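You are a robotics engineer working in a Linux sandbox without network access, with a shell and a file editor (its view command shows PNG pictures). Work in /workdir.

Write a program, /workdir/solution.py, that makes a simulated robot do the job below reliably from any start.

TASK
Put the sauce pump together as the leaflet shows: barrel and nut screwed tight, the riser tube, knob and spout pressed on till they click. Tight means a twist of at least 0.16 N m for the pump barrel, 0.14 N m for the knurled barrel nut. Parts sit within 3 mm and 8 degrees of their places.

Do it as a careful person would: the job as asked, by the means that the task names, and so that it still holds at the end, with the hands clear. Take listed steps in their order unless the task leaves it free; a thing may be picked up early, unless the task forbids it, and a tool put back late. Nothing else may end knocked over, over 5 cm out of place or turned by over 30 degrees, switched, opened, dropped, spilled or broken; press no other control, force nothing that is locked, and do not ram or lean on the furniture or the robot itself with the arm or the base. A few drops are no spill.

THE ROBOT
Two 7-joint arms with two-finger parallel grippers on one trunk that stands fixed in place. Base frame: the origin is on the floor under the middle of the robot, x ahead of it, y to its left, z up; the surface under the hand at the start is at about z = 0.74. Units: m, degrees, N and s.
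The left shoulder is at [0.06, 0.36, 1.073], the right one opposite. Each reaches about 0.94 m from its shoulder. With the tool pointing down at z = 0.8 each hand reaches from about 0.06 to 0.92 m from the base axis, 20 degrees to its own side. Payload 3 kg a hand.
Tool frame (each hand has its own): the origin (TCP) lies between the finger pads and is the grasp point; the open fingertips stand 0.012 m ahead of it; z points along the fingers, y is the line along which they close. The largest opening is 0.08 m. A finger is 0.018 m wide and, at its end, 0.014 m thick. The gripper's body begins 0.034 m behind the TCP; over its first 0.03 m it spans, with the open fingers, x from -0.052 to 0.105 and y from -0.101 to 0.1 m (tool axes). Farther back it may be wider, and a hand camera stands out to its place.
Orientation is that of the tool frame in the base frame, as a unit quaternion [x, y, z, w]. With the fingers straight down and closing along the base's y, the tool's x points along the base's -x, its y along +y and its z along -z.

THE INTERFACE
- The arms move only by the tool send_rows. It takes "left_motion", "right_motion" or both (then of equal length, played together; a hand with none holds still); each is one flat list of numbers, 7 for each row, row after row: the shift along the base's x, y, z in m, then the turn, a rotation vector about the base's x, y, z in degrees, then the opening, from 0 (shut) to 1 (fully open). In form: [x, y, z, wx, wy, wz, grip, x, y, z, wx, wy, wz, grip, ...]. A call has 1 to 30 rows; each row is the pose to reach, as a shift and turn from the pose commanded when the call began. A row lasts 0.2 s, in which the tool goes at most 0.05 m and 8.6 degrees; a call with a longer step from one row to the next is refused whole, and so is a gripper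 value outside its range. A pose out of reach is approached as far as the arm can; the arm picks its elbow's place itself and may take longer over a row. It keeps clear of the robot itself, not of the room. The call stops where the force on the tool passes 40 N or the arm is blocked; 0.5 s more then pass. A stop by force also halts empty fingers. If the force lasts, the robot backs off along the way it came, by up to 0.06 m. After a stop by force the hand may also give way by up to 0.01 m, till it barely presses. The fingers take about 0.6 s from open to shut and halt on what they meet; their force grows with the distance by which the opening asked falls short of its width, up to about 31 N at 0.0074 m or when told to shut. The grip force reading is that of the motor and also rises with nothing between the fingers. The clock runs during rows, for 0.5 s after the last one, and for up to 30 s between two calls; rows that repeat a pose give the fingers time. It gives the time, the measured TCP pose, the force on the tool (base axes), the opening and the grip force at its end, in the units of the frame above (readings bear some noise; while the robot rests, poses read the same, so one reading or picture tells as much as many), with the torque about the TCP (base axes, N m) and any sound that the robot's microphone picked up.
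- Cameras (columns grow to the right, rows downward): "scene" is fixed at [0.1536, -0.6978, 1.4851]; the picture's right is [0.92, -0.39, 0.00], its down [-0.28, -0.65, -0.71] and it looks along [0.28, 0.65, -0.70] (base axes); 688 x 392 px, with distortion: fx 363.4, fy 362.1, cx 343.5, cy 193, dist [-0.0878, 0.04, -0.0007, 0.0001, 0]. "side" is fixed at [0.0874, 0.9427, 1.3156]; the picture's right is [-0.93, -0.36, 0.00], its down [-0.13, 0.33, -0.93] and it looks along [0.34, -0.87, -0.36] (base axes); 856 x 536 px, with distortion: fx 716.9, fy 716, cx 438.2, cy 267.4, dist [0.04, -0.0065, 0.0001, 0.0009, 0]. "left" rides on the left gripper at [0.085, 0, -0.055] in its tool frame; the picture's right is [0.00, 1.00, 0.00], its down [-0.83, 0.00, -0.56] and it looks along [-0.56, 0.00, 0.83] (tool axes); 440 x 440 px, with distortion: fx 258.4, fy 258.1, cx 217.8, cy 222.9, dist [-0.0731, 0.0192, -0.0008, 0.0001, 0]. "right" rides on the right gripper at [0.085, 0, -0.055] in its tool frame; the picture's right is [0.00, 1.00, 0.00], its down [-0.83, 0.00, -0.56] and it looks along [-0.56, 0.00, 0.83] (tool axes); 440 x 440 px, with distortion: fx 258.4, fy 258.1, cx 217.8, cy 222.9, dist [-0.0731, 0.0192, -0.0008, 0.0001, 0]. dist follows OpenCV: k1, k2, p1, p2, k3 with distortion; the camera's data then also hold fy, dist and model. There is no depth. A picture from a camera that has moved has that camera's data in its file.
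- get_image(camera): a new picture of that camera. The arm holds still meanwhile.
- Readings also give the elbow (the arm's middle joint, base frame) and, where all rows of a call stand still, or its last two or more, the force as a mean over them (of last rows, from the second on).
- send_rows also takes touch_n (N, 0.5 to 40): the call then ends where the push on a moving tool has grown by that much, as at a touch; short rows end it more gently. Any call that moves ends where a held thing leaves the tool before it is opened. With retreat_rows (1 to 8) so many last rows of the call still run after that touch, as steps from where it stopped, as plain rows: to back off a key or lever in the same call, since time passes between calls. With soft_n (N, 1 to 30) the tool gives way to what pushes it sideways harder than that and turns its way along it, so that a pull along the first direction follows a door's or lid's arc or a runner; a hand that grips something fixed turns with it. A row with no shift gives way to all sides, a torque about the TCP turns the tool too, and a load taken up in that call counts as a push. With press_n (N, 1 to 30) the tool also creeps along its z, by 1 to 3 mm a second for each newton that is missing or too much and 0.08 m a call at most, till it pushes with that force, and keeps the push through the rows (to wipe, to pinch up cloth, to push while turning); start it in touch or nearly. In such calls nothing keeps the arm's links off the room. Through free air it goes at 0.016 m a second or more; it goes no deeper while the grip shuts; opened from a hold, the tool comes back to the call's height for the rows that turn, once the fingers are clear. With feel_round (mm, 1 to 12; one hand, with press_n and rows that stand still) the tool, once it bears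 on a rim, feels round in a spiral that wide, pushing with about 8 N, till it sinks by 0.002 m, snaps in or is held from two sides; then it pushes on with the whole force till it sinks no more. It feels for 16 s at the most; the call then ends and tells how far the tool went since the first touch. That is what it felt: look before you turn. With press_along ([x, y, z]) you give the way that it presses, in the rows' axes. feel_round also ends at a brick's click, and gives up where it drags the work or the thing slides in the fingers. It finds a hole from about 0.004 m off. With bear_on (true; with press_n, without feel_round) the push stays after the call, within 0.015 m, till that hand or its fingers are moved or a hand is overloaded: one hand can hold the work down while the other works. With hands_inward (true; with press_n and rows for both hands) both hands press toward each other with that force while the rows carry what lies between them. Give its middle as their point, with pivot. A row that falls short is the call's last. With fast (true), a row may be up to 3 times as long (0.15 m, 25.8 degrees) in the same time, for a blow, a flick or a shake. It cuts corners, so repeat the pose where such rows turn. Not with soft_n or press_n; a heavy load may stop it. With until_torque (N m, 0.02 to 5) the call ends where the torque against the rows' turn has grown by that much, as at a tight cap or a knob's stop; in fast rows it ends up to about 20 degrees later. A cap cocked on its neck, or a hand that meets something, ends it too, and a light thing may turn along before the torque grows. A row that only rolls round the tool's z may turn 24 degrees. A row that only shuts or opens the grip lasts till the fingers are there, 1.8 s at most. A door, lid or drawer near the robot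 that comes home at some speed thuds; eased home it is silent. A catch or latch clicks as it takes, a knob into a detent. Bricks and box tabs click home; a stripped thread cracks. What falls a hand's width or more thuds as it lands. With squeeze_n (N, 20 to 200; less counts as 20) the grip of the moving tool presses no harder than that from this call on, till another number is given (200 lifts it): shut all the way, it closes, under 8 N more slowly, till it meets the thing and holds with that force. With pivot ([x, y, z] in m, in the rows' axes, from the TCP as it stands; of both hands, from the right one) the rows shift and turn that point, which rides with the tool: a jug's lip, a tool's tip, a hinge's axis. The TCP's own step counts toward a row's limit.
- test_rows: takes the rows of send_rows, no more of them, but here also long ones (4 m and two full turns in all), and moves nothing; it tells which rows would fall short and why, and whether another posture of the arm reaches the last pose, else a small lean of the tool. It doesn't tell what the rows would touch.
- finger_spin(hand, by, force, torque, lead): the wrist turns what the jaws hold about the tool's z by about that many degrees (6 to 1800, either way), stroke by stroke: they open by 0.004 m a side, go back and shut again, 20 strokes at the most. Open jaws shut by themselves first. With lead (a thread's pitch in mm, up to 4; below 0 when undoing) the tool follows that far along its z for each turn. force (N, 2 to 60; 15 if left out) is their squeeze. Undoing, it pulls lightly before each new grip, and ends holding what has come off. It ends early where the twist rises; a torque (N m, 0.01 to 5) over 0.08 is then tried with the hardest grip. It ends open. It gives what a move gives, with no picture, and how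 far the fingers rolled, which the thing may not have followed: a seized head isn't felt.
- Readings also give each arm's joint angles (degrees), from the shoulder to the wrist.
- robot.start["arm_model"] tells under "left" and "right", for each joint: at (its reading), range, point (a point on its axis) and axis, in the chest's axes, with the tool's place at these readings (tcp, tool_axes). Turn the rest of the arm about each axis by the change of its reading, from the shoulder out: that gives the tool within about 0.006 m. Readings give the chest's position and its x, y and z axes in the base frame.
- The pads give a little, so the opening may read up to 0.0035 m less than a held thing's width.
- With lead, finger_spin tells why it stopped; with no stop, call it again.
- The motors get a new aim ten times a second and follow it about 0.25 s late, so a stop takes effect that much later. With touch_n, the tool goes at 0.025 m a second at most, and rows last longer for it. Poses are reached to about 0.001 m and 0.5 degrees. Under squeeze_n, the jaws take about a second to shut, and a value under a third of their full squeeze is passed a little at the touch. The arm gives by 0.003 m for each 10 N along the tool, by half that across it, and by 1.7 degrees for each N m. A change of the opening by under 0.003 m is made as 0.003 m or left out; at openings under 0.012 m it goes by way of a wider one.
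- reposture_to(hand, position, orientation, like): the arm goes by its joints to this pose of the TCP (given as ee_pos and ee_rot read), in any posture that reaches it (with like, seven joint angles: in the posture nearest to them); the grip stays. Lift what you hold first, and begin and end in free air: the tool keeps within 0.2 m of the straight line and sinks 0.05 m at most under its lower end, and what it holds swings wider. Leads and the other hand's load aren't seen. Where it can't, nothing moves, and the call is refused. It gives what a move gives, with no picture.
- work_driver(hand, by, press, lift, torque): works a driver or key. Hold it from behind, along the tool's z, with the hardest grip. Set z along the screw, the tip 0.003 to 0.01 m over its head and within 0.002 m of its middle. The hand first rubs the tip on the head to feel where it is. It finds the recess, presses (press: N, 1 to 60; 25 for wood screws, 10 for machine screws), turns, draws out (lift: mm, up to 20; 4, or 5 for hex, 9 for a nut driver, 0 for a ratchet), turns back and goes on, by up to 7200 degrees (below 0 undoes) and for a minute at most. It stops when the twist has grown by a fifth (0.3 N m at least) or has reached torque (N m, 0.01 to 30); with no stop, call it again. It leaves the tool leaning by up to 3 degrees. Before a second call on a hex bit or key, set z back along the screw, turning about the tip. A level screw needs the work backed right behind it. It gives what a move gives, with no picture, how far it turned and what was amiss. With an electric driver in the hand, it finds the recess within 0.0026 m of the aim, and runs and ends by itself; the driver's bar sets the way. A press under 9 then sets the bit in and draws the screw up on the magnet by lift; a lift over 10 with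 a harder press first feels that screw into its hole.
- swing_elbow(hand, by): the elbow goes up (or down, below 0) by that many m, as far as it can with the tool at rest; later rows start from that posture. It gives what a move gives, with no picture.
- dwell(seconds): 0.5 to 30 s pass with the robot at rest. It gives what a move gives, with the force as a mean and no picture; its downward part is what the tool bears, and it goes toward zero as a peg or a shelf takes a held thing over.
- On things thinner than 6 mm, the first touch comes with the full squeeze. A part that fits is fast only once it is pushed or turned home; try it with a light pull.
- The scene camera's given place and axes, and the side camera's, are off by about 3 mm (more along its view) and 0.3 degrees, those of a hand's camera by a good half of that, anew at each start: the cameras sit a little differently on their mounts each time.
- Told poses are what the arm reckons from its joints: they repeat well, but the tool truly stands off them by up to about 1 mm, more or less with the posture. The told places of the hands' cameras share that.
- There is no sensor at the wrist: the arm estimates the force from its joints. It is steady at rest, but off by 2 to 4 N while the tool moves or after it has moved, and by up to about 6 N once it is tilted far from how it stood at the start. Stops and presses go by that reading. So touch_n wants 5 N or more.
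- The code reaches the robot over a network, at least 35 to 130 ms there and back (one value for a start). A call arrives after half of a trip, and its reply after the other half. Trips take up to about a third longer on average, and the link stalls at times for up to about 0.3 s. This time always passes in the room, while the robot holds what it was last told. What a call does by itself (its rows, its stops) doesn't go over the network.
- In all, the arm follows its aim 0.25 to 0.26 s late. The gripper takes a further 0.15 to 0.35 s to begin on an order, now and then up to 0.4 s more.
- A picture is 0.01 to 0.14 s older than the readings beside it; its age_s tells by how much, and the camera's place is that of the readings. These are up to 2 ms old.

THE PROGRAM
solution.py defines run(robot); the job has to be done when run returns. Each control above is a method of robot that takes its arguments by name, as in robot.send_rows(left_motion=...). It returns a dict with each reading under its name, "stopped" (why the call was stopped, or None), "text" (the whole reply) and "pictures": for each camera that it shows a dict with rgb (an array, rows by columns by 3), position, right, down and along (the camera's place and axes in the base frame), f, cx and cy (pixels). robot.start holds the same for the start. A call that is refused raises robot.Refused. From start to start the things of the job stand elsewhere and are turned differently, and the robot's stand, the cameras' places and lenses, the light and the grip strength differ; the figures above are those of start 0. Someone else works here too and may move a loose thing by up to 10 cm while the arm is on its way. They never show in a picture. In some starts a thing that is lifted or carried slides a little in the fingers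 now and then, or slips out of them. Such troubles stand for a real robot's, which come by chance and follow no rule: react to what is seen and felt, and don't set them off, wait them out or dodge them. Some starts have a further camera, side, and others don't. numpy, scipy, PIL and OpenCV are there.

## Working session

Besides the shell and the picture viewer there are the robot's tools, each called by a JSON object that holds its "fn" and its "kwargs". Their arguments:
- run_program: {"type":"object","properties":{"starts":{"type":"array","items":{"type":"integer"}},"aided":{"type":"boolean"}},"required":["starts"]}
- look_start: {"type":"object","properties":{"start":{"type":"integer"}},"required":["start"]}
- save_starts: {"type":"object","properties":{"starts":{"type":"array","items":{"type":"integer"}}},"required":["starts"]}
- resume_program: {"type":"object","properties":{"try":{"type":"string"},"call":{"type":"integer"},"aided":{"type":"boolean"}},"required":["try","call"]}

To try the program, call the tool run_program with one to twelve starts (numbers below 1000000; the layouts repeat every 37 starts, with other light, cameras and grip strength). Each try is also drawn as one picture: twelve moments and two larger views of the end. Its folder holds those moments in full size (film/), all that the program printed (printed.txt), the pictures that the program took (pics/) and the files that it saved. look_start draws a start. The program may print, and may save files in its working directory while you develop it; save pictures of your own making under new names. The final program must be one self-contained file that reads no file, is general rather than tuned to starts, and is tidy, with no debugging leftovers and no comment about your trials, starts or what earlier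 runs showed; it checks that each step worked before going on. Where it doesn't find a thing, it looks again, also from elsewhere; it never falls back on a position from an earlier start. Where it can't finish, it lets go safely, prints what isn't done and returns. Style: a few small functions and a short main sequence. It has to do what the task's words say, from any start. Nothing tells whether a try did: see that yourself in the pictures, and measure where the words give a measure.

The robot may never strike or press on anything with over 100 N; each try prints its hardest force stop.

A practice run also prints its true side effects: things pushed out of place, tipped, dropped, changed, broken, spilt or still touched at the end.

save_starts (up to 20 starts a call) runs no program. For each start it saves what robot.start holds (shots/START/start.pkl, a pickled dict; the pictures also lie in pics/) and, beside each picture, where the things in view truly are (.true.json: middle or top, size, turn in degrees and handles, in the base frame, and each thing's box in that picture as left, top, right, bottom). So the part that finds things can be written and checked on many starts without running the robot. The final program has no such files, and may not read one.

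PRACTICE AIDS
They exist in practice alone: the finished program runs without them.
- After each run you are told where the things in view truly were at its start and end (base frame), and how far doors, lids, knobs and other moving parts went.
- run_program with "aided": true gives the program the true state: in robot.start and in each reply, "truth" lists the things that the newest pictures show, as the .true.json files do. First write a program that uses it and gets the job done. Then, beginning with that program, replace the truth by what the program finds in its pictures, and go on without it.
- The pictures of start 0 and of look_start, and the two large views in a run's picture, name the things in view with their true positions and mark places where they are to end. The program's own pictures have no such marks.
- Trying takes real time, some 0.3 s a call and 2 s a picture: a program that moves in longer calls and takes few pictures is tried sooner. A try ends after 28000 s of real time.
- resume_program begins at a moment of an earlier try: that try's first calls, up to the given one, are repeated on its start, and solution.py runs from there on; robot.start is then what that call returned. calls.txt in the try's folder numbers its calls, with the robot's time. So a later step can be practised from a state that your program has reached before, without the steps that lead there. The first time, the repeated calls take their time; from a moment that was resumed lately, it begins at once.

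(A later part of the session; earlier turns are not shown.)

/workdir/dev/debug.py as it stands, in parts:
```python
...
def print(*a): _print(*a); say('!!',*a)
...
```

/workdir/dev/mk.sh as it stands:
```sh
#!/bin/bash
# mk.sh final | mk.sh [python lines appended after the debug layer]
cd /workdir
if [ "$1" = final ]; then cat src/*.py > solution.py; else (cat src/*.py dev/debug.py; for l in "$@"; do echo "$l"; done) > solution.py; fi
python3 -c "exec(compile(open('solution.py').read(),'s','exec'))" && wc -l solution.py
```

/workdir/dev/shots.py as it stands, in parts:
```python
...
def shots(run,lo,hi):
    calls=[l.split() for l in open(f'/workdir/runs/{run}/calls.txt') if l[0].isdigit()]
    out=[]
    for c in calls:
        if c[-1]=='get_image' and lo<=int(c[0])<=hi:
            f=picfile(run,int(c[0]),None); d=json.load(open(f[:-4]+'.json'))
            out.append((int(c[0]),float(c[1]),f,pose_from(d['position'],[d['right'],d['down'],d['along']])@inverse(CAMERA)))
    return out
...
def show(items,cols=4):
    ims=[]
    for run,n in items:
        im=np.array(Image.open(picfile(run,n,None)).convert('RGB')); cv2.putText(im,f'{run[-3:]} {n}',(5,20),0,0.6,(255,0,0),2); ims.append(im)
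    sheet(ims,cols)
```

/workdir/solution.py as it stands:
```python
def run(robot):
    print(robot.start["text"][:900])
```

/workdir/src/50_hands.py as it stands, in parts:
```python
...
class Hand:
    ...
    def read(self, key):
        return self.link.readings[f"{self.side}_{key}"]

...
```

```bash
cd /workdir; time python3 dev/plan.py q 052_start230 050_start214 052_start226 042_start119 2>&1 | tail -30; time python3 dev/plan.py v 052_start230
```

```text
052_start230 t=293

050_start214 t=298

052_start226 t=278

042_start119 t=288

052_start230 t=293
  large ball l [0.39 0.22 0.78] lean [-0.  0.] c0.0 w22 repo 0 2.4s []
  small ball l [0.39 0.14 0.78] lean [-0. -0.] c0.0 w16 repo 0 2.4s []
  seal l [0.39 0.28 0.78] lean [0. 0.] c0.0 w3 repo 0 2.5s []
  barrel l [0.61 0.28 0.84] lean [0. 0.] c0.0 w40 stroke l [0.5  0.01 0.87] lean [-0.  0.] 36 [[ 56.  21. -17. 125.  10.  36.  56.]] [[ 56.  21. -17. 125.  10.  36.  56.]] repo 0 13.6s []
  riser l [0.69 0.17 0.78] lean [  1. -15.] c16.0 w4 meet l [0.58 0.   1.  ] lean [-53. -14.] r [ 0.58 -0.04  1.01] lean [ 53. -14.] repo 3 7.1s []
  lid r [ 0.6  -0.22  0.78] lean [0. 0.] c0.0 w70 repo 0 0.2s []
  spring l [0.43 0.18 0.8 ] lean [ 0. -0.] c0.0 w32 repo 0 1.7s []
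  plunger l [0.33 0.35 0.83] lean [ 0. 15.] c1.5 w14 repo 0 0.9s []
  nut r [ 0.47 -0.16  0.77] lean [0. 0.] c1.3 w50 stroke r [0.49 0.01 0.88] lean [-22. -38.] 24 [[ 50.  22.  -1. 124. -66.  48. -48.]] [[ 52.  22.  -3. 124. -66.  47. -49.]] repo 2 11.6s []
  yellow collar r [ 0.5  -0.25  0.77] lean [ 0. -0.] c1.3 w29 repo 1 5.4s []
  green collar l [ 0.34 -0.24  0.77] lean [ -4. -22.] c2.8 w29 repo 1 8.7s []
  knob r [ 0.34 -0.15  0.77] lean [ -4. -19.] c2.2 w38 repo 2 3.4s []
  spout r [ 0.51 -0.39  0.76] lean [-2.  4.] c8.7 w11 meet r [0.58 0.   1.05] lean [45. -2.] l [0.64 0.02 1.06] lean [-45.  -2.] repo 1 5.7s []
real	2m8.577s
user	4m6.466s
sys	0m0.324s

real	1m6.220s
user	1m5.259s
sys	0m0.122s
```

```bash
cd /workdir; dev/mk.sh final; cp solution.py old/final_054.py; cp -r src src_bak8
```

```text
1828 solution.py
```

{"fn": "run_program", "kwargs": {"starts": [267,251,233,234,235,236,237,238,239,240]}}

```text
start 267: the program ran to its end; ended at 1127 s after 517 calls; force stops 0; side effects: none; picture: runs/054_start267/film.png
truly, at the start (base frame, m): valve block middle [0.501, -0.017, 0.764], turned -84.0 degrees; large valve ball middle [0.39, 0.215, 0.771], turned -90.0 degrees; small valve ball middle [0.39, 0.145, 0.767], turned -90.0 degrees; barrel seal middle [0.395, 0.283, 0.764], turned -90.0 degrees; pump lid middle [0.605, -0.225, 0.772], turned -90.0 degrees; return spring middle [0.432, 0.175, 0.78], turned 91.0 degrees; plunger middle [0.326, 0.347, 0.794], turned 1.0 degrees; portion collar middle [0.499, -0.246, 0.759], turned -160.0 degrees; portion collar middle [0.34, -0.241, 0.753], turned 145.0 degrees; pump barrel middle [0.605, 0.275, 0.798], turned -90.0 degrees; riser tube middle [0.691, 0.18, 0.755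], turned 10.0 degrees; knurled barrel nut middle [0.466, -0.159, 0.762], turned 39.0 degrees; plunger knob middle [0.339, -0.152, 0.76], turned 171.0 degrees; sauce spout middle [0.483, -0.39, 0.749], turned 30.0 degrees; sauce pump leaflet middle [0.811, 0.016, 0.873], turned -88.0 degrees; lid board middle [0.505, -0.225, 0.752], turned -90.0 degrees
truly, at the end (base frame, m): valve block middle [0.503, -0.015, 0.764], turned -86.0 degrees; large valve ball middle [0.502, 0.009, 0.757], turned -111.0 degrees; small valve ball middle [0.507, -0.057, 0.76], turned -34.0 degrees; barrel seal middle [0.502, 0.009, 0.773], turned -103.0 degrees; pump lid middle [0.504, -0.019, 0.857], turned -86.0 degrees; return spring middle [0.501, 0.01, 0.797], turned 113.0 degrees; plunger middle [0.501, 0.009, 0.879], turned -45.0 degrees; portion collar middle [0.501, 0.009, 0.878], turned -155.0 degrees; portion collar middle [0.501, 0.01, 0.89], turned -71.0 degrees; pump barrel middle [0.502, 0.009, 0.821], turned -112.0 degrees; riser tube middle [0.507, -0.057, 0.839], turned -95.0 degrees; knurled barrel nut middle [0.502, 0.009, 0.863], turned 60.0 degrees; plunger knob middle [0.501, 0.009, 0.935], turned -159.0 degrees; sauce spout middle [0.467, -0.059, 0.914], turned -87.0 degrees
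The pump is assembled.

start 251: the program ran to its end; ended at 1107 s after 485 calls; force stops 0; side effects: none; picture: runs/054_start251/film.png
truly, at the start (base frame, m): valve block middle [0.448, -0.045, 0.764], turned -97.0 degrees; large valve ball middle [0.39, 0.165, 0.771], turned -90.0 degrees; small valve ball middle [0.39, 0.095, 0.767], turned -90.0 degrees; barrel seal middle [0.395, 0.233, 0.764], turned -90.0 degrees; pump lid middle [0.605, -0.275, 0.772], turned -90.0 degrees; return spring middle [0.436, 0.151, 0.78], turned -149.0 degrees; plunger middle [0.355, 0.292, 0.794], turned 116.0 degrees; portion collar middle [0.428, -0.273, 0.759], turned 24.0 degrees; portion collar middle [0.328, -0.262, 0.746], turned 86.0 degrees; pump barrel middle [0.605, 0.225, 0.798], turned -90.0 degrees; riser tube middle [0.569, 0.124, 0.768], turned -139.0 degrees; knurled barrel nut middle [0.495, -0.21, 0.762], turned -90.0 degrees; plunger knob middle [0.354, -0.199, 0.765], turned 110.0 degrees; sauce spout middle [0.387, -0.343, 0.762], turned -141.0 degrees; lid board middle [0.505, -0.275, 0.752], turned -90.0 degrees; sauce pump leaflet middle [0.812, -0.017, 0.873], turned -80.0 degrees
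truly, at the end (base frame, m): valve block middle [0.448, -0.044, 0.764], turned -98.0 degrees; large valve ball middle [0.452, -0.02, 0.757], turned -153.0 degrees; small valve ball middle [0.442, -0.084, 0.76], turned -95.0 degrees; barrel seal middle [0.452, -0.02, 0.773], turned -162.0 degrees; pump lid middle [0.448, -0.048, 0.857], turned -98.0 degrees; return spring middle [0.452, -0.019, 0.797], turned 145.0 degrees; plunger middle [0.452, -0.02, 0.879], turned 81.0 degrees; portion collar middle [0.452, -0.02, 0.878], turned 32.0 degrees; portion collar middle [0.452, -0.02, 0.89], turned -171.0 degrees; pump barrel middle [0.451, -0.02, 0.821], turned -110.0 degrees; riser tube middle [0.442, -0.085, 0.839], turned 12.0 degrees; knurled barrel nut middle [0.451, -0.02, 0.863], turned -118.0 degrees; plunger knob middle [0.452, -0.02, 0.935], turned 109.0 degrees; sauce spout middle [0.403, -0.08, 0.914], turned -98.0 degrees
The pump is assembled.

start 233: the program ran to its end; ended at 1173 s after 526 calls; force stops 0; side effects: none; picture: runs/054_start233/film.png
truly, at the start (base frame, m): valve block middle [0.582, -0.158, 0.764], turned -100.0 degrees; large valve ball middle [0.54, 0.065, 0.771], turned -90.0 degrees; small valve ball middle [0.54, -0.005, 0.767], turned -90.0 degrees; barrel seal middle [0.545, 0.133, 0.764], turned -90.0 degrees; pump lid middle [0.759, -0.38, 0.772], turned -91.0 degrees; return spring middle [0.475, 0.019, 0.767], turned -176.0 degrees; plunger middle [0.474, 0.132, 0.794], turned 67.0 degrees; portion collar middle [0.535, -0.385, 0.759], turned -144.0 degrees; portion collar middle [0.473, -0.329, 0.746], turned -24.0 degrees; pump barrel middle [0.755, 0.125, 0.798], turned -90.0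 degrees; riser tube middle [0.845, 0.03, 0.755], turned 5.0 degrees; knurled barrel nut middle [0.65, -0.312, 0.762], turned -91.0 degrees; plunger knob middle [0.555, -0.31, 0.765], turned -91.0 degrees; sauce spout middle [0.635, -0.521, 0.759], turned -33.0 degrees; barrel board middle [0.655, 0.065, 0.757], turned -90.0 degrees; lid board middle [0.659, -0.378, 0.752], turned -91.0 degrees
truly, at the end (base frame, m): valve block middle [0.581, -0.157, 0.764], turned -102.0 degrees; large valve ball middle [0.586, -0.133, 0.757], turned -113.0 degrees; small valve ball middle [0.573, -0.199, 0.76], turned 176.0 degrees; barrel seal middle [0.586, -0.134, 0.773], turned -173.0 degrees; pump lid middle [0.581, -0.161, 0.857], turned -102.0 degrees; return spring middle [0.587, -0.134, 0.797], turned 176.0 degrees; plunger middle [0.586, -0.134, 0.879], turned 77.0 degrees; portion collar middle [0.587, -0.134, 0.878], turned -101.0 degrees; portion collar middle [0.587, -0.134, 0.89], turned 10.0 degrees; pump barrel middle [0.586, -0.134, 0.821], turned -80.0 degrees; riser tube middle [0.572, -0.198, 0.839], turned -77.0 degrees; knurled barrel nut middle [0.586, -0.134, 0.863], turned -121.0 degrees; plunger knob middle [0.586, -0.134, 0.935], turned -81.0 degrees; sauce spout middle [0.533, -0.189, 0.914], turned -103.0 degrees
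Trying again: the yellow collar is not where it was.
The pump is assembled.

start 234: the program ran to its end; ended at 1251 s after 538 calls; force stops 0; side effects: none; picture: runs/054_start234/film.png
truly, at the start (base frame, m): valve block middle [0.586, -0.044, 0.764], turned -83.0 degrees; large valve ball middle [0.49, 0.165, 0.771], turned -90.0 degrees; small valve ball middle [0.49, 0.095, 0.767], turned -90.0 degrees; barrel seal middle [0.495, 0.233, 0.764], turned -90.0 degrees; pump lid middle [0.705, -0.275, 0.772], turned -90.0 degrees; return spring middle [0.508, 0.292, 0.767], turned -81.0 degrees; plunger middle [0.421, 0.208, 0.794], turned 22.0 degrees; portion collar middle [0.603, -0.301, 0.759], turned 99.0 degrees; portion collar middle [0.469, -0.27, 0.759], turned -173.0 degrees; pump barrel middle [0.705, 0.225, 0.798], turned -90.0 degrees; riser tube middle [0.788, 0.097, 0.757], turned 160.0 degrees; knurled barrel nut middle [0.583, -0.222, 0.762], turned 5.0 degrees; plunger knob middle [0.5, -0.21, 0.765], turned -90.0 degrees; sauce spout middle [0.564, -0.446, 0.749], turned 53.0 degrees; barrel board middle [0.605, 0.165, 0.757], turned -90.0 degrees; lid board middle [0.605, -0.275, 0.752], turned -90.0 degrees
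truly, at the end (base frame, m): valve block middle [0.581, -0.046, 0.764], turned -86.0 degrees; large valve ball middle [0.579, -0.023, 0.757], turned -84.0 degrees; small valve ball middle [0.584, -0.088, 0.76], turned -72.0 degrees; barrel seal middle [0.579, -0.022, 0.773], turned -63.0 degrees; pump lid middle [0.582, -0.05, 0.857], turned -86.0 degrees; return spring middle [0.579, -0.022, 0.797], turned -48.0 degrees; plunger middle [0.579, -0.022, 0.879], turned 10.0 degrees; portion collar middle [0.58, -0.022, 0.878], turned 109.0 degrees; portion collar middle [0.58, -0.023, 0.89], turned -173.0 degrees; pump barrel middle [0.579, -0.022, 0.821], turned -98.0 degrees; riser tube middle [0.584, -0.088, 0.839], turned -22.0 degrees; knurled barrel nut middle [0.579, -0.022, 0.863], turned -43.0 degrees; plunger knob middle [0.579, -0.022, 0.935], turned -66.0 degrees; sauce spout middle [0.545, -0.091, 0.914], turned -85.0 degrees
Trying again: the knob left the right hand.
The pump is assembled.

start 235: the program ran to its end; ended at 1098 s after 498 calls; force stops 0; side effects: none; picture: runs/054_start235/film.png
truly, at the start (base frame, m): valve block middle [0.614, -0.113, 0.764], turned -78.0 degrees; large valve ball middle [0.54, 0.115, 0.771], turned -90.0 degrees; small valve ball middle [0.54, 0.045, 0.767], turned -90.0 degrees; barrel seal middle [0.545, 0.183, 0.764], turned -90.0 degrees; pump lid middle [0.755, -0.325, 0.772], turned -90.0 degrees; return spring middle [0.674, 0.069, 0.78], turned 98.0 degrees; plunger middle [0.473, 0.244, 0.794], turned 117.0 degrees; portion collar middle [0.584, -0.334, 0.759], turned 69.0 degrees; portion collar middle [0.493, -0.303, 0.754], turned -12.0 degrees; pump barrel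 middle [0.755, 0.175, 0.798], turned -90.0 degrees; riser tube middle [0.835, 0.094, 0.757], turned -166.0 degrees; knurled barrel nut middle [0.645, -0.26, 0.762], turned -90.0 degrees; plunger knob middle [0.55, -0.26, 0.765], turned -90.0 degrees; sauce spout middle [0.562, -0.44, 0.758], turned -120.0 degrees; lid board middle [0.655, -0.325, 0.752], turned -90.0 degrees; barrel board middle [0.655, 0.115, 0.757], turned -90.0 degrees
truly, at the end (base frame, m): valve block middle [0.613, -0.112, 0.764], turned -80.0 degrees; large valve ball middle [0.608, -0.089, 0.757], turned -116.0 degrees; small valve ball middle [0.621, -0.154, 0.76], turned -105.0 degrees; barrel seal middle [0.609, -0.089, 0.773], turned -110.0 degrees; pump lid middle [0.614, -0.116, 0.857], turned -80.0 degrees; return spring middle [0.608, -0.089, 0.797], turned 116.0 degrees; plunger middle [0.609, -0.089, 0.879], turned 80.0 degrees; portion collar middle [0.609, -0.089, 0.878], turned 59.0 degrees; portion collar middle [0.609, -0.089, 0.89], turned 127.0 degrees; pump barrel middle [0.608, -0.089, 0.821], turned -97.0 degrees; riser tube middle [0.62, -0.154, 0.839], turned -125.0 degrees; knurled barrel nut middle [0.608, -0.089, 0.863], turned -116.0 degrees; plunger knob middle [0.609, -0.089, 0.935], turned -58.0 degrees; sauce spout middle [0.581, -0.161, 0.914], turned -79.0 degrees
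The pump is assembled.

start 236: the program ran to its end; ended at 1113 s after 498 calls; force stops 0; side effects: none; picture: runs/054_start236/film.png
truly, at the start (base frame, m): valve block middle [0.53, 0.05, 0.764], turned -95.0 degrees; large valve ball middle [0.44, 0.265, 0.771], turned -90.0 degrees; small valve ball middle [0.44, 0.195, 0.767], turned -90.0 degrees; barrel seal middle [0.445, 0.333, 0.764], turned -90.0 degrees; pump lid middle [0.655, -0.175, 0.772], turned -90.0 degrees; return spring middle [0.599, 0.221, 0.78], turned 99.0 degrees; plunger middle [0.402, 0.398, 0.794], turned 25.0 degrees; portion collar middle [0.534, -0.202, 0.759], turned 116.0 degrees; portion collar middle [0.45, -0.185, 0.759], turned -90.0 degrees; pump barrel middle [0.655, 0.325, 0.798], turned -90.0 degrees; riser tube middle [0.655, 0.215, 0.821], turned -90.0 degrees; knurled barrel nut middle [0.545, -0.11, 0.762], turned -90.0 degrees; plunger knob middle [0.421, -0.12, 0.765], turned 48.0 degrees; sauce spout middle [0.434, -0.266, 0.761], turned -46.0 degrees; lid board middle [0.555, -0.175, 0.752], turned -90.0 degrees; barrel board middle [0.555, 0.265, 0.757], turned -90.0 degrees
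truly, at the end (base frame, m): valve block middle [0.529, 0.053, 0.764], turned -94.0 degrees; large valve ball middle [0.531, 0.076, 0.757], turned -115.0 degrees; small valve ball middle [0.526, 0.011, 0.76], turned -92.0 degrees; barrel seal middle [0.531, 0.077, 0.773], turned -72.0 degrees; pump lid middle [0.529, 0.049, 0.857], turned -94.0 degrees; return spring middle [0.531, 0.076, 0.797], turned 104.0 degrees; plunger middle [0.531, 0.077, 0.879], turned -25.0 degrees; portion collar middle [0.531, 0.077, 0.878], turned 116.0 degrees; portion collar middle [0.531, 0.077, 0.89], turned -91.0 degrees; pump barrel middle [0.531, 0.077, 0.821], turned -101.0 degrees; riser tube middle [0.526, 0.011, 0.839], turned -106.0 degrees; knurled barrel nut middle [0.531, 0.077, 0.863], turned -94.0 degrees; plunger knob middle [0.531, 0.077, 0.935], turned 62.0 degrees; sauce spout middle [0.486, 0.011, 0.914], turned -90.0 degrees
The pump is assembled.

start 237: the program ran to its end; ended at 1140 s after 527 calls; force stops 0; side effects: none; picture: runs/054_start237/film.png
truly, at the start (base frame, m): valve block middle [0.657, -0.115, 0.764], turned -95.0 degrees; large valve ball middle [0.59, 0.115, 0.771], turned -90.0 degrees; small valve ball middle [0.59, 0.045, 0.767], turned -90.0 degrees; barrel seal middle [0.595, 0.183, 0.764], turned -90.0 degrees; pump lid middle [0.805, -0.325, 0.772], turned -90.0 degrees; return spring middle [0.708, 0.096, 0.78], turned 54.0 degrees; plunger middle [0.521, 0.203, 0.794], turned 80.0 degrees; portion collar middle [0.528, -0.319, 0.746], turned -156.0 degrees; portion collar middle [0.682, -0.338, 0.759], turned -115.0 degrees; pump barrel middle [0.805, 0.175, 0.798], turned -90.0 degrees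; riser tube middle [0.862, 0.079, 0.767], turned 62.0 degrees; knurled barrel nut middle [0.695, -0.26, 0.762], turned -90.0 degrees; plunger knob middle [0.581, -0.245, 0.765], turned 5.0 degrees; sauce spout middle [0.66, -0.473, 0.749], turned 159.0 degrees; lid board middle [0.705, -0.325, 0.752], turned -90.0 degrees; barrel board middle [0.705, 0.115, 0.757], turned -90.0 degrees
truly, at the end (base frame, m): valve block middle [0.657, -0.114, 0.764], turned -96.0 degrees; large valve ball middle [0.66, -0.09, 0.757], turned 175.0 degrees; small valve ball middle [0.653, -0.155, 0.76], turned -52.0 degrees; barrel seal middle [0.659, -0.089, 0.773], turned -102.0 degrees; pump lid middle [0.657, -0.118, 0.857], turned -97.0 degrees; return spring middle [0.66, -0.09, 0.797], turned 79.0 degrees; plunger middle [0.66, -0.09, 0.879], turned 12.0 degrees; portion collar middle [0.66, -0.09, 0.878], turned -57.0 degrees; portion collar middle [0.66, -0.09, 0.89], turned -103.0 degrees; pump barrel middle [0.66, -0.09, 0.821], turned -115.0 degrees; riser tube middle [0.653, -0.155, 0.839], turned 10.0 degrees; knurled barrel nut middle [0.66, -0.09, 0.863], turned -160.0 degrees; plunger knob middle [0.66, -0.09, 0.935], turned 61.0 degrees; sauce spout middle [0.613, -0.15, 0.914], turned -97.0 degrees
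The pump is assembled.

start 238: the program ran to its end; ended at 1173 s after 560 calls; force stops 0; side effects: none; picture: runs/054_start238/film.png
truly, at the start (base frame, m): valve block middle [0.652, -0.063, 0.764], turned -102.0 degrees; large valve ball middle [0.54, 0.165, 0.771], turned -90.0 degrees; small valve ball middle [0.54, 0.095, 0.767], turned -90.0 degrees; barrel seal middle [0.545, 0.233, 0.764], turned -90.0 degrees; pump lid middle [0.755, -0.275, 0.772], turned -90.0 degrees; return spring middle [0.527, 0.308, 0.767], turned -104.0 degrees; plunger middle [0.598, 0.134, 0.807], turned 84.0 degrees; portion collar middle [0.668, -0.3, 0.759], turned -163.0 degrees; portion collar middle [0.578, -0.295, 0.759], turned -85.0 degrees; pump barrel middle [0.755, 0.225, 0.798], turned -90.0 degrees; riser tube middle [0.755, 0.115, 0.821], turned -90.0 degrees; knurled barrel nut middle [0.645, -0.21, 0.762], turned -90.0 degrees; plunger knob middle [0.531, -0.212, 0.765], turned -123.0 degrees; sauce spout middle [0.606, -0.399, 0.756], turned -73.0 degrees; lid board middle [0.655, -0.275, 0.752], turned -90.0 degrees; barrel board middle [0.655, 0.165, 0.757], turned -90.0 degrees
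truly, at the end (base frame, m): valve block middle [0.648, -0.063, 0.764], turned -100.0 degrees; large valve ball middle [0.652, -0.039, 0.757], turned -171.0 degrees; small valve ball middle [0.641, -0.104, 0.76], turned -49.0 degrees; barrel seal middle [0.653, -0.039, 0.773], turned -137.0 degrees; pump lid middle [0.647, -0.067, 0.857], turned -100.0 degrees; return spring middle [0.653, -0.039, 0.797], turned -97.0 degrees; plunger middle [0.652, -0.039, 0.879], turned 93.0 degrees; portion collar middle [0.653, -0.039, 0.878], turned -130.0 degrees; portion collar middle [0.653, -0.039, 0.89], turned -92.0 degrees; pump barrel middle [0.653, -0.039, 0.821], turned -98.0 degrees; riser tube middle [0.641, -0.104, 0.839], turned -154.0 degrees; knurled barrel nut middle [0.653, -0.039, 0.863], turned -105.0 degrees; plunger knob middle [0.652, -0.039, 0.935], turned -140.0 degrees; sauce spout middle [0.602, -0.096, 0.914], turned -101.0 degrees
The pump is assembled.

start 239: the program ran to its end; ended at 1119 s after 504 calls; force stops 0; side effects: none; picture: runs/054_start239/film.png
truly, at the start (base frame, m): valve block middle [0.517, 0.008, 0.764], turned -83.0 degrees; large valve ball middle [0.431, 0.231, 0.771], turned -93.0 degrees; small valve ball middle [0.428, 0.161, 0.767], turned -93.0 degrees; barrel seal middle [0.439, 0.299, 0.764], turned -93.0 degrees; pump lid middle [0.646, -0.226, 0.772], turned -90.0 degrees; return spring middle [0.561, 0.193, 0.78], turned -10.0 degrees; plunger middle [0.434, 0.36, 0.794], turned 140.0 degrees; portion collar middle [0.511, -0.235, 0.759], turned -90.0 degrees; portion collar middle [0.423, -0.252, 0.759], turned 87.0 degrees; pump barrel middle [0.649, 0.281, 0.798],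 turned -93.0 degrees; riser tube middle [0.643, 0.171, 0.821], turned -93.0 degrees; knurled barrel nut middle [0.537, -0.16, 0.762], turned -90.0 degrees; plunger knob middle [0.442, -0.159, 0.765], turned -90.0 degrees; sauce spout middle [0.554, -0.373, 0.754], turned 52.0 degrees; barrel board middle [0.546, 0.226, 0.757], turned -93.0 degrees; lid board middle [0.546, -0.225, 0.752], turned -90.0 degrees
truly, at the end (base frame, m): valve block middle [0.519, 0.011, 0.764], turned -86.0 degrees; large valve ball middle [0.518, 0.034, 0.757], turned -107.0 degrees; small valve ball middle [0.522, -0.031, 0.76], turned -59.0 degrees; barrel seal middle [0.518, 0.034, 0.773], turned -126.0 degrees; pump lid middle [0.52, 0.007, 0.857], turned -86.0 degrees; return spring middle [0.518, 0.034, 0.797], turned 34.0 degrees; plunger middle [0.517, 0.034, 0.879], turned 107.0 degrees; portion collar middle [0.518, 0.034, 0.878], turned -84.0 degrees; portion collar middle [0.517, 0.035, 0.89], turned 83.0 degrees; pump barrel middle [0.518, 0.035, 0.821], turned -109.0 degrees; riser tube middle [0.522, -0.031, 0.839], turned -133.0 degrees; knurled barrel nut middle [0.518, 0.035, 0.863], turned -107.0 degrees; plunger knob middle [0.517, 0.034, 0.935], turned -76.0 degrees; sauce spout middle [0.482, -0.033, 0.914], turned -87.0 degrees
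Trying again: the yellow collar left the right hand.
The pump is assembled.

start 240: the program ran to its end; ended at 1181 s after 502 calls; force stops 0; side effects: none; picture: runs/054_start240/film.png
truly, at the start (base frame, m): valve block middle [0.517, -0.051, 0.764], turned -98.0 degrees; large valve ball middle [0.44, 0.165, 0.771], turned -90.0 degrees; small valve ball middle [0.44, 0.095, 0.767], turned -90.0 degrees; barrel seal middle [0.445, 0.233, 0.764], turned -90.0 degrees; pump lid middle [0.67, -0.282, 0.772], turned -92.0 degrees; return spring middle [0.535, 0.115, 0.78], turned -90.0 degrees; plunger middle [0.376, 0.168, 0.794], turned 66.0 degrees; portion collar middle [0.567, -0.272, 0.759], turned 78.0 degrees; portion collar middle [0.409, -0.285, 0.755], turned 19.0 degrees; pump barrel middle [0.655, 0.225, 0.798], turned -90.0 degrees; riser tube middle [0.655, 0.115, 0.821], turned -90.0 degrees; knurled barrel nut middle [0.563, -0.214, 0.762], turned -92.0 degrees; plunger knob middle [0.487, -0.213, 0.765], turned -175.0 degrees; sauce spout middle [0.443, -0.409, 0.756], turned -34.0 degrees; lid board middle [0.571, -0.279, 0.752], turned -92.0 degrees; barrel board middle [0.555, 0.165, 0.757], turned -90.0 degrees
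truly, at the end (base frame, m): valve block middle [0.51, -0.044, 0.764], turned -101.0 degrees; large valve ball middle [0.514, -0.021, 0.757], turned -144.0 degrees; small valve ball middle [0.501, -0.085, 0.76], turned -146.0 degrees; barrel seal middle [0.515, -0.02, 0.773], turned -87.0 degrees; pump lid middle [0.51, -0.048, 0.857], turned -101.0 degrees; return spring middle [0.515, -0.021, 0.797], turned -72.0 degrees; plunger middle [0.515, -0.021, 0.879], turned 56.0 degrees; portion collar middle [0.515, -0.02, 0.878], turned 101.0 degrees; portion collar middle [0.515, -0.021, 0.89], turned 113.0 degrees; pump barrel middle [0.515, -0.02, 0.821], turned -98.0 degrees; riser tube middle [0.502, -0.085, 0.839], turned -121.0 degrees; knurled barrel nut middle [0.515, -0.02, 0.863], turned -169.0 degrees; plunger knob middle [0.515, -0.021, 0.935], turned -162.0 degrees; sauce spout middle [0.462, -0.079, 0.914], turned -99.0 degrees
Trying again: the seal is not seen in its place.
The pump is assembled.
```

View /workdir/runs/054_start240/film.png

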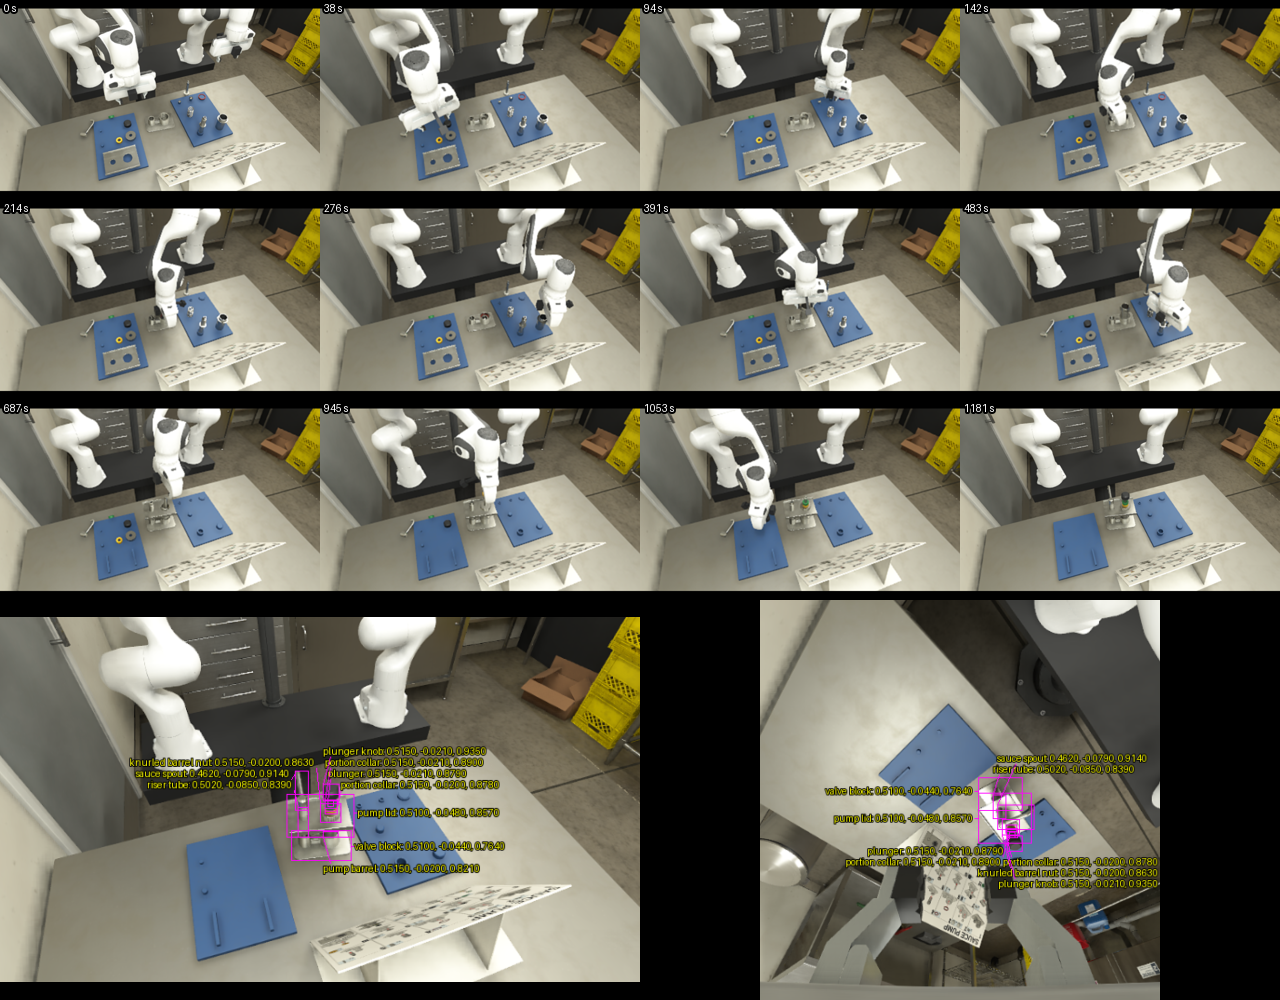

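View /workdir/runs/054_start234/film.png

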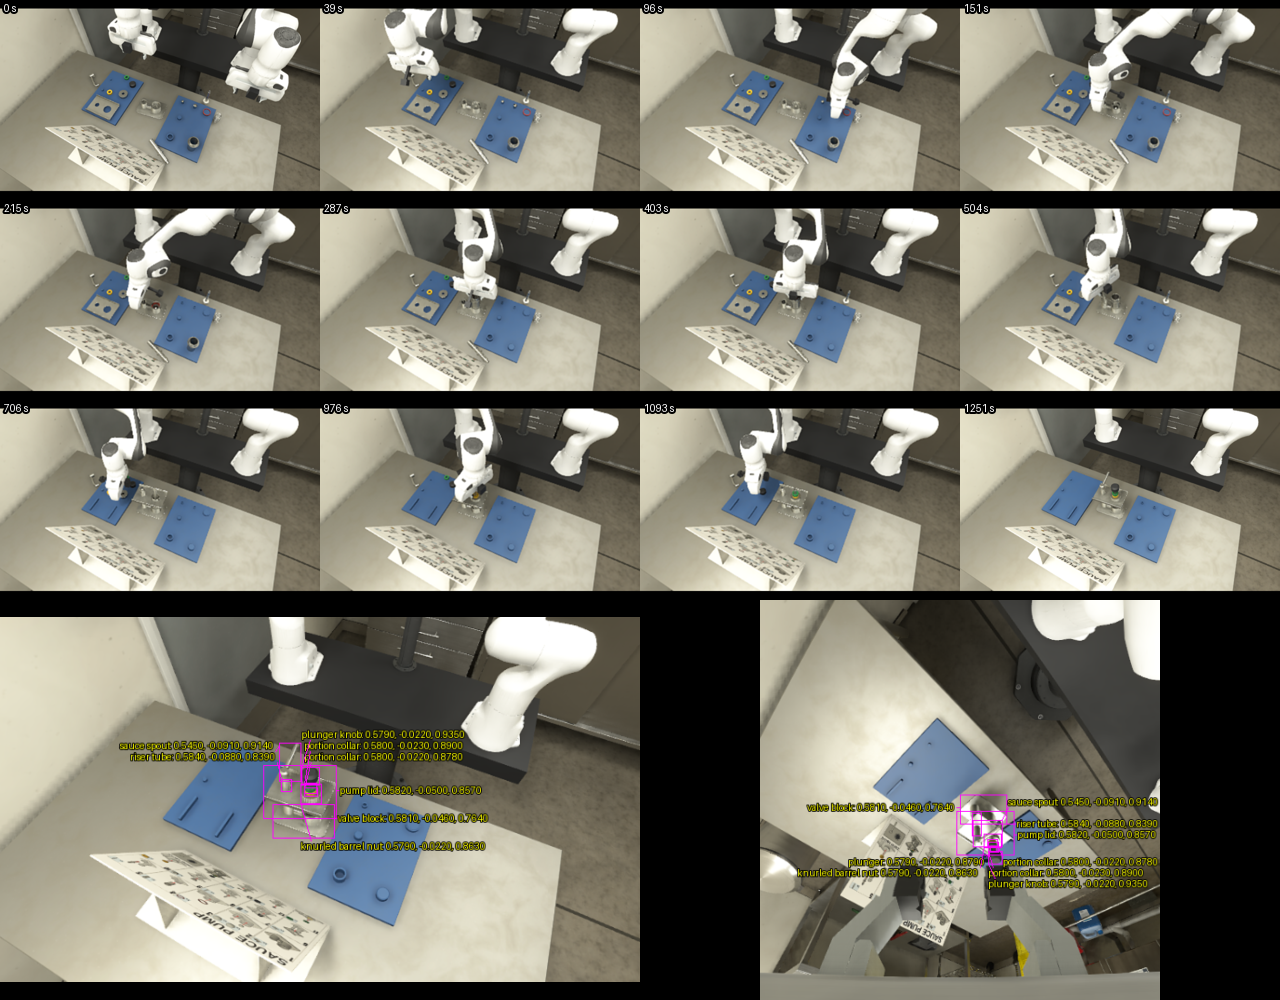

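```bash
cd /workdir; ls runs/054_start240; head -120 runs/054_start240/calls.txt | cut -c1-200
```

```text
calls.txt
film
film.png
pics
printed.txt
solution.py
1 1.9 s send_rows
2 2.0 s get_image
3 3.9 s send_rows
4 4.0 s get_image
5 6.5 s reposture_to
6 8.6 s reposture_to
7 8.7 s get_image
8 12.0 s send_rows
9 12.2 s get_image
10 15.5 s send_rows
11 15.6 s get_image
12 18.5 s send_rows
13 18.6 s get_image
14 24.3 s send_rows
15 28.2 s reposture_to
16 28.3 s get_image
17 31.6 s send_rows
18 31.8 s get_image
19 35.1 s send_rows
20 35.2 s get_image
21 38.1 s send_rows
22 38.2 s get_image
23 73.1 s send_rows
24 76.8 s send_rows
25 76.9 s get_image
26 81.9 s send_rows
27 82.0 s get_image
28 88.5 s send_rows
29 88.6 s get_image
30 89.8 s send_rows
31 90.8 s send_rows
32 93.6 s send_rows
33 94.8 s send_rows
34 96.7 s send_rows
35 96.8 s get_image
36 99.1 s send_rows
37 100.9 s reposture_to
38 102.1 s send_rows
39 102.2 s get_image
40 104.0 s send_rows
41 105.1 s send_rows
42 107.3 s send_rows
43 108.6 s send_rows
44 109.8 s send_rows
45 112.7 s send_rows
46 112.8 s get_image
47 117.3 s send_rows
48 117.4 s get_image
49 122.8 s send_rows
50 123.0 s get_image
51 128.9 s send_rows
52 129.0 s get_image
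53 130.1 s send_rows
54 132.9 s send_rows
55 134.4 s send_rows
56 136.2 s send_rows
57 136.4 s get_image
58 142.4 s send_rows
59 142.5 s get_image
60 144.3 s send_rows
61 145.3 s send_rows
62 147.4 s send_rows
63 148.6 s send_rows
64 149.8 s send_rows
65 151.3 s send_rows
66 152.7 s reposture_to
67 154.2 s send_rows
68 154.3 s get_image
69 159.2 s send_rows
70 159.3 s get_image
71 164.7 s send_rows
72 164.8 s get_image
73 174.6 s send_rows
74 174.7 s get_image
75 175.9 s send_rows
76 176.9 s send_rows
77 179.7 s send_rows
78 181.9 s send_rows
79 183.2 s send_rows
80 185.0 s send_rows
81 185.1 s get_image
82 189.6 s send_rows
83 189.8 s get_image
84 191.5 s send_rows
85 192.5 s send_rows
86 194.8 s send_rows
87 195.9 s send_rows
88 214.0 s send_rows
89 215.2 s send_rows
90 216.4 s send_rows
91 219.3 s send_rows
92 219.5 s get_image
93 224.9 s send_rows
94 225.1 s get_image
95 231.9 s send_rows
96 233.7 s send_rows
97 233.9 s get_image
98 239.9 s send_rows
99 244.1 s reposture_to
100 245.6 s send_rows
101 245.7 s get_image
102 251.1 s send_rows
103 251.2 s get_image
104 255.1 s send_rows
105 255.2 s get_image
106 260.4 s send_rows
107 260.5 s get_image
108 267.2 s send_rows
109 267.3 s get_image
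110 270.8 s send_rows
111 270.9 s get_image
112 275.6 s send_rows
113 275.7 s get_image
114 280.4 s send_rows
115 280.5 s get_image
116 289.3 s send_rows
117 289.4 s get_image
118 290.7 s send_rows
119 291.7 s send_rows
120 294.5 s send_rows
```

```bash
cd /workdir; cat dev/shots.py; ls runs/054_start240/pics | head -70 | tr '\n' ' '; cat src/55_looking.py
```

```text
exec(open('/workdir/dev/ev.py').read())
def shots(run,lo,hi):
    calls=[l.split() for l in open(f'/workdir/runs/{run}/calls.txt') if l[0].isdigit()]
    out=[]
    for c in calls:
        if c[-1]=='get_image' and lo<=int(c[0])<=hi:
            f=picfile(run,int(c[0]),None); d=json.load(open(f[:-4]+'.json'))
            out.append((int(c[0]),float(c[1]),f,pose_from(d['position'],[d['right'],d['down'],d['along']])@inverse(CAMERA)))
    return out
def picture(f):
    d=json.load(open(f[:-4]+'.json')); d['rgb']=np.array(Image.open(f).convert('RGB'))
    cam=pose_from(d['position'],[d['right'],d['down'],d['along']]); return Picture(d,cam,[(fingers(0.08,1.5),cam@inverse(CAMERA))])
def show(items,cols=4):
    ims=[]
    for run,n in items:
        im=np.array(Image.open(picfile(run,n,None)).convert('RGB')); cv2.putText(im,f'{run[-3:]} {n}',(5,20),0,0.6,(255,0,0),2); ims.append(im)
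    sheet(ims,cols)
000_left.json 000_left.png 000_right.json 000_right.png 000_scene.json 000_scene.png 000_side.json 000_side.png 002_left.json 002_left.png 004_right.json 004_right.png 008_left.json 008_left.png 011_left.json 011_left.png 013_left.json 013_left.png 016_left.json 016_left.png 020_right.json 020_right.png 023_right.json 023_right.png 025_right.json 025_right.png 028_right.json 028_right.png 032_left.json 032_left.png 035_left.json 035_left.png 038_left.json 038_left.png 045_left.json 045_left.png 050_left.json 050_left.png 059_left.json 059_left.png 061_left.json 061_left.png 064_left.json 064_left.png 066_left.json 066_left.png 072_left.json 072_left.png 075_left.json 075_left.png 085_left.json 085_left.png 087_left.json 087_left.png 090_left.json 090_left.png 093_left.json 093_left.png 101_left.json 101_left.png 103_left.json 103_left.png 114_left.json 114_left.png 116_left.json 116_left.png 120_left.json 120_left.png 125_left.json 125_left.png 

# ---------------------------------------------------------------- finding things

# The share of a part's edges that has to show. In the assembly, more is asked of parts whose edges lie close to those of others.
GLIMPSED, RECOGNISED, CERTAIN = 0.18, 0.25, 0.4
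IN_PLACE = collections.defaultdict(lambda: 0.3, {**dict.fromkeys((*BALLS, "spring"), 0.2), **dict.fromkeys(("seal", "plunger", "green collar"), 0.38)})
CLOSE, NEAR, WIDE = 0.035, 0.13, 0.33


class Cell:
    """The two hands and the scene before them."""

    def __init__(self, robot):
        self.link, self.scene = Link(robot), Scene()
        self.hands = [Hand(self.link, self.scene, side) for side in HANDS]
        self.hands[0].other, self.hands[1].other = self.hands[::-1]
        self.active = self.hands[0]

    def use(self, hand):
        hand.other.park()
        self.active = hand
        return hand

    def stand_back(self):
        for hand in sorted(self.hands, key=lambda hand: bool(hand.part)):
            hand.park()

    def nearer(self, point):
        """The hand on the point's side of the gap between the boards."""
        return self.hands[int(point[1] < np.mean([self.scene.poses[board][1, 3] for board in BOARDS]))]

    def observer(self, point):
        hand = self.nearer(point)
        return self.use(hand.other if hand.part else hand)


def look_round(hand, centre, roll=0):
    return list(hand.views(centre, np.add((110, 20, -70, -140), roll), 0.25, 0.06))


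def find_boards(cell):
    """Looks over the table till both boards show; gives each hand's pictures."""
    pictures = [[], []]
    for x, y in ((0.42, 0.25), (0.32, 0.33), (0.55, 0.2)):
        for hand, own in zip(cell.hands, pictures):
            hand.travel(tool_at(x, y * hand.sign - 0.05, 1.12))
            own.append(hand.look())
        slabs = blue_slabs(sum(pictures, []))
        if len(slabs) == len(BOARDS):
            cell.scene.poses.update(zip(BOARDS, slabs), table=slabs[0], wall=slabs[0])
            return pictures
    raise Trouble("the boards are not to be seen")


def survey(cell):
    """Calibrates the hand cameras and finds the boards, the leaflet and all parts that show."""
    scene, pictures = cell.scene, find_boards(cell)
    for hand, board, own in zip(cell.hands, BOARDS, pictures):
        own += look_round(cell.use(hand), scene.poses[board][:3, 3])
        hand.calibrate(own)
        scene.poses[board] = fit(SHAPES[board][:1], scene.poses[board], own, leeway(10, 0.01, 0.01, 3), reaches=COARSE)[0]
    scene.poses["table"] = scene.poses["barrel board"]
    leaflet, share = find_leaflet(pictures[0][:-2] + pictures[1][:-2], [([Box(*SLAB)], scene.poses[board]) for board in BOARDS])
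    if share > 0.25:
        scene.poses["leaflet"] = leaflet
    for (board, names), own in zip(BOARDS.items(), pictures):
        for name in names:
            spot(scene, name, own, scene.poses[board][:3, 3])


def spot(scene, name, pictures, centre, span=WIDE):
    pose, share = scene.find(name, pictures, centre, span)
    if share > GLIMPSED:
        scene.poses[name] = pose
    return share > GLIMPSED


def inspect(cell, name, roll=0):
    """Looks at a thing from close by; gives the pictures if it is about where it was thought to be. A doubtful find
    is searched round again, and has to be certain once a hand has twice gone for the thing in vain."""
    scene, centre = cell.scene, middle_of(cell.scene.solids(name))
    middle = carry(scene.poses[name], centre)
    views = cell.observer(middle).views(middle, wrapped(np.add((-50, 50, 0, 100, -100, 140, -140), roll)), 0.07, screens=scene.parts(name))
    pictures = list(itertools.islice(views, 2))
    pose, share = scene.find(name, pictures, middle, CLOSE)
    if GLIMPSED < share < CERTAIN:
        scene.poses[name] = pose
        pose, share = scene.find(name, pictures, carry(pose, centre), CLOSE)
    if share > (CERTAIN if scene.doubts[name] > 1 else RECOGNISED):
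        scene.poses[name] = pose
        return pictures
    scene.decoys[name].append(middle)


def missing(scene, name, pictures):
    """Whether pictures that should show a part don't."""
    solids, screens = scene.solids(name), scene.screens(name)
    shown = [picture for picture in pictures if len(picture.edges_of(solids, scene.poses[name], screens)) > 20]
    return len(shown) > 2 and scene.refine(name, scene.poses[name], shown)[1] < GLIMPSED


def search(cell, name, centre, span, roll):
    """Looks round the centre for a thing, and for others that are no longer where they were; gives close pictures if it is there."""
    scene, around = cell.scene, look_round(cell.observer(centre), centre, roll / 4)
    moved = [part for part in PLACES if part != name and part in scene.poses and missing(scene, part, around)]
    for part in moved:
        scene.traces[part] = under(scene.poses.pop(part))
    found = spot(scene, name, around, centre, span)
    for part in moved:
        spot(scene, part, around, centre)
    return found and inspect(cell, name, roll)


def locate(cell, name):
    """Finds a thing where it was, else round there, else anywhere on the table; gives close pictures of it."""
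    scene = cell.scene
    pictures = name in scene.poses and inspect(cell, name)
    boards = [under(scene.poses[board]) for board in sorted(BOARDS, key=lambda board: name not in BOARDS[board])]
    elsewhere = [np.mean(boards, 0) + (x, y, 0) for x, y in itertools.product((-0.12, 0.12), (0, 0.4, -0.4))]
    areas = [(scene.last_known(name), WIDE), (scene.traces.get(name), NEAR), *((centre, WIDE) for centre in boards + elsewhere)]
    for (centre, span), roll in zip([area for area in areas if area[0] is not None], itertools.cycle((0, 80, -80))):
        pictures = pictures or search(cell, name, centre, span, roll)
    if not pictures:
        scene.decoys[name], scene.doubts[name] = [], 0
        raise Trouble(f"the {name} is not to be found")
    return pictures


def mate_of(scene, name):
    """The solids and pose of what a part goes onto."""
    mate = PLACES[name].mate
    return SHAPES[mate], scene.poses["block"] @ scene.mounted.get(mate, np.eye(4))


def measure_block(scene, pictures, held=()):
    """Fits the assembly to close pictures; tells whether it is about where it was."""
    guesses, screens = spun(scene.poses["block"], np.eye(4), (0, -3, 3, -6, 6, -10, -15, -20)), [*held, *scene.screens("block")]
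    pose, share = best_fit(scene.solids("block"), guesses, pictures, leeway(2, 0.3, 0.01, 1), screens, COARSE[2:], favour=1.1)
    if share > RECOGNISED and apart(pose, scene.poses["block"]) < 8 * MM:
        scene.poses["block"] = pose
        return True
    return False


def study(cell, hand):
    """Measures the assembly with an empty hand, and looks for it if it has gone."""
    scene = cell.scene
    if "block" in scene.poses:
        top = np.r_[carry(scene.poses["block"], (0, -SOCKET_GAP * MM / 2, 0))[:2], top_of(scene.solids("block"), scene.poses["block"])]
        if measure_block(scene, list(cell.use(hand).views(top, (50, -50), 0.05, -0.02))):
            return
    locate(cell, "block")


def height_in_place(cell, name):
    """How far above its place the part is seen in the assembly, or None if it isn't."""
    scene = cell.scene
    top = np.r_[scene.place(name)[:2, 3], top_of(SHAPES[name], scene.place(name))]
    for picture in cell.active.views(top, (0, 90, -90), 0.06, -0.07 if name in SUNK else 0):
        measure_block(scene, [picture], [(SHAPES[name], scene.place(name))])
        guesses = [shift(z=lift) @ scene.place(name) for lift in np.linspace(0, THREAD_LENGTH, 3 if name in SCREWED else 1)]
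        pose, share = best_fit(SHAPES[name], guesses, [picture], leeway(0.7, 1, 0.01, 1), scene.screens(name))
        offset = (pose - scene.place(name))[:3, 3]
        if share > IN_PLACE[name] and np.hypot(*offset[:2]) < 3 * MM:
            return offset[2]
```

```bash
cd /workdir; cat > /tmp/s.py <<'E'
exec(open('/workdir/dev/shots.py').read())
run='054_start240'
S=shots(run,70,112)
for s in S: print(s[0],s[1],s[3][:3,3].round(4))
show([(run,n) for n in (74,81,83,92,94,97,101,103)])
E
python3 /tmp/s.py
```

```text
70 159.3 [0.4461 0.2326 0.8326]
72 164.8 [0.4452 0.2324 0.8332]
74 174.7 [0.4453 0.2325 0.8191]
81 185.1 [0.4456 0.2325 0.824 ]
83 189.8 [ 0.5206 -0.0268  0.8129]
92 219.5 [ 0.5255 -0.0972  0.8287]
94 225.1 [ 0.5888 -0.0215  0.8296]
97 233.9 [ 0.449  -0.034   0.8293]
101 245.7 [ 0.5321 -0.0732  0.8357]
103 251.2 [ 0.5016 -0.0742  0.836 ]
105 255.2 [ 0.5171 -0.0517  0.8768]
107 260.5 [ 0.5175 -0.052   0.8316]
109 267.3 [ 0.524  -0.093   0.8341]
111 270.9 [ 0.524  -0.0929  0.8336]
```

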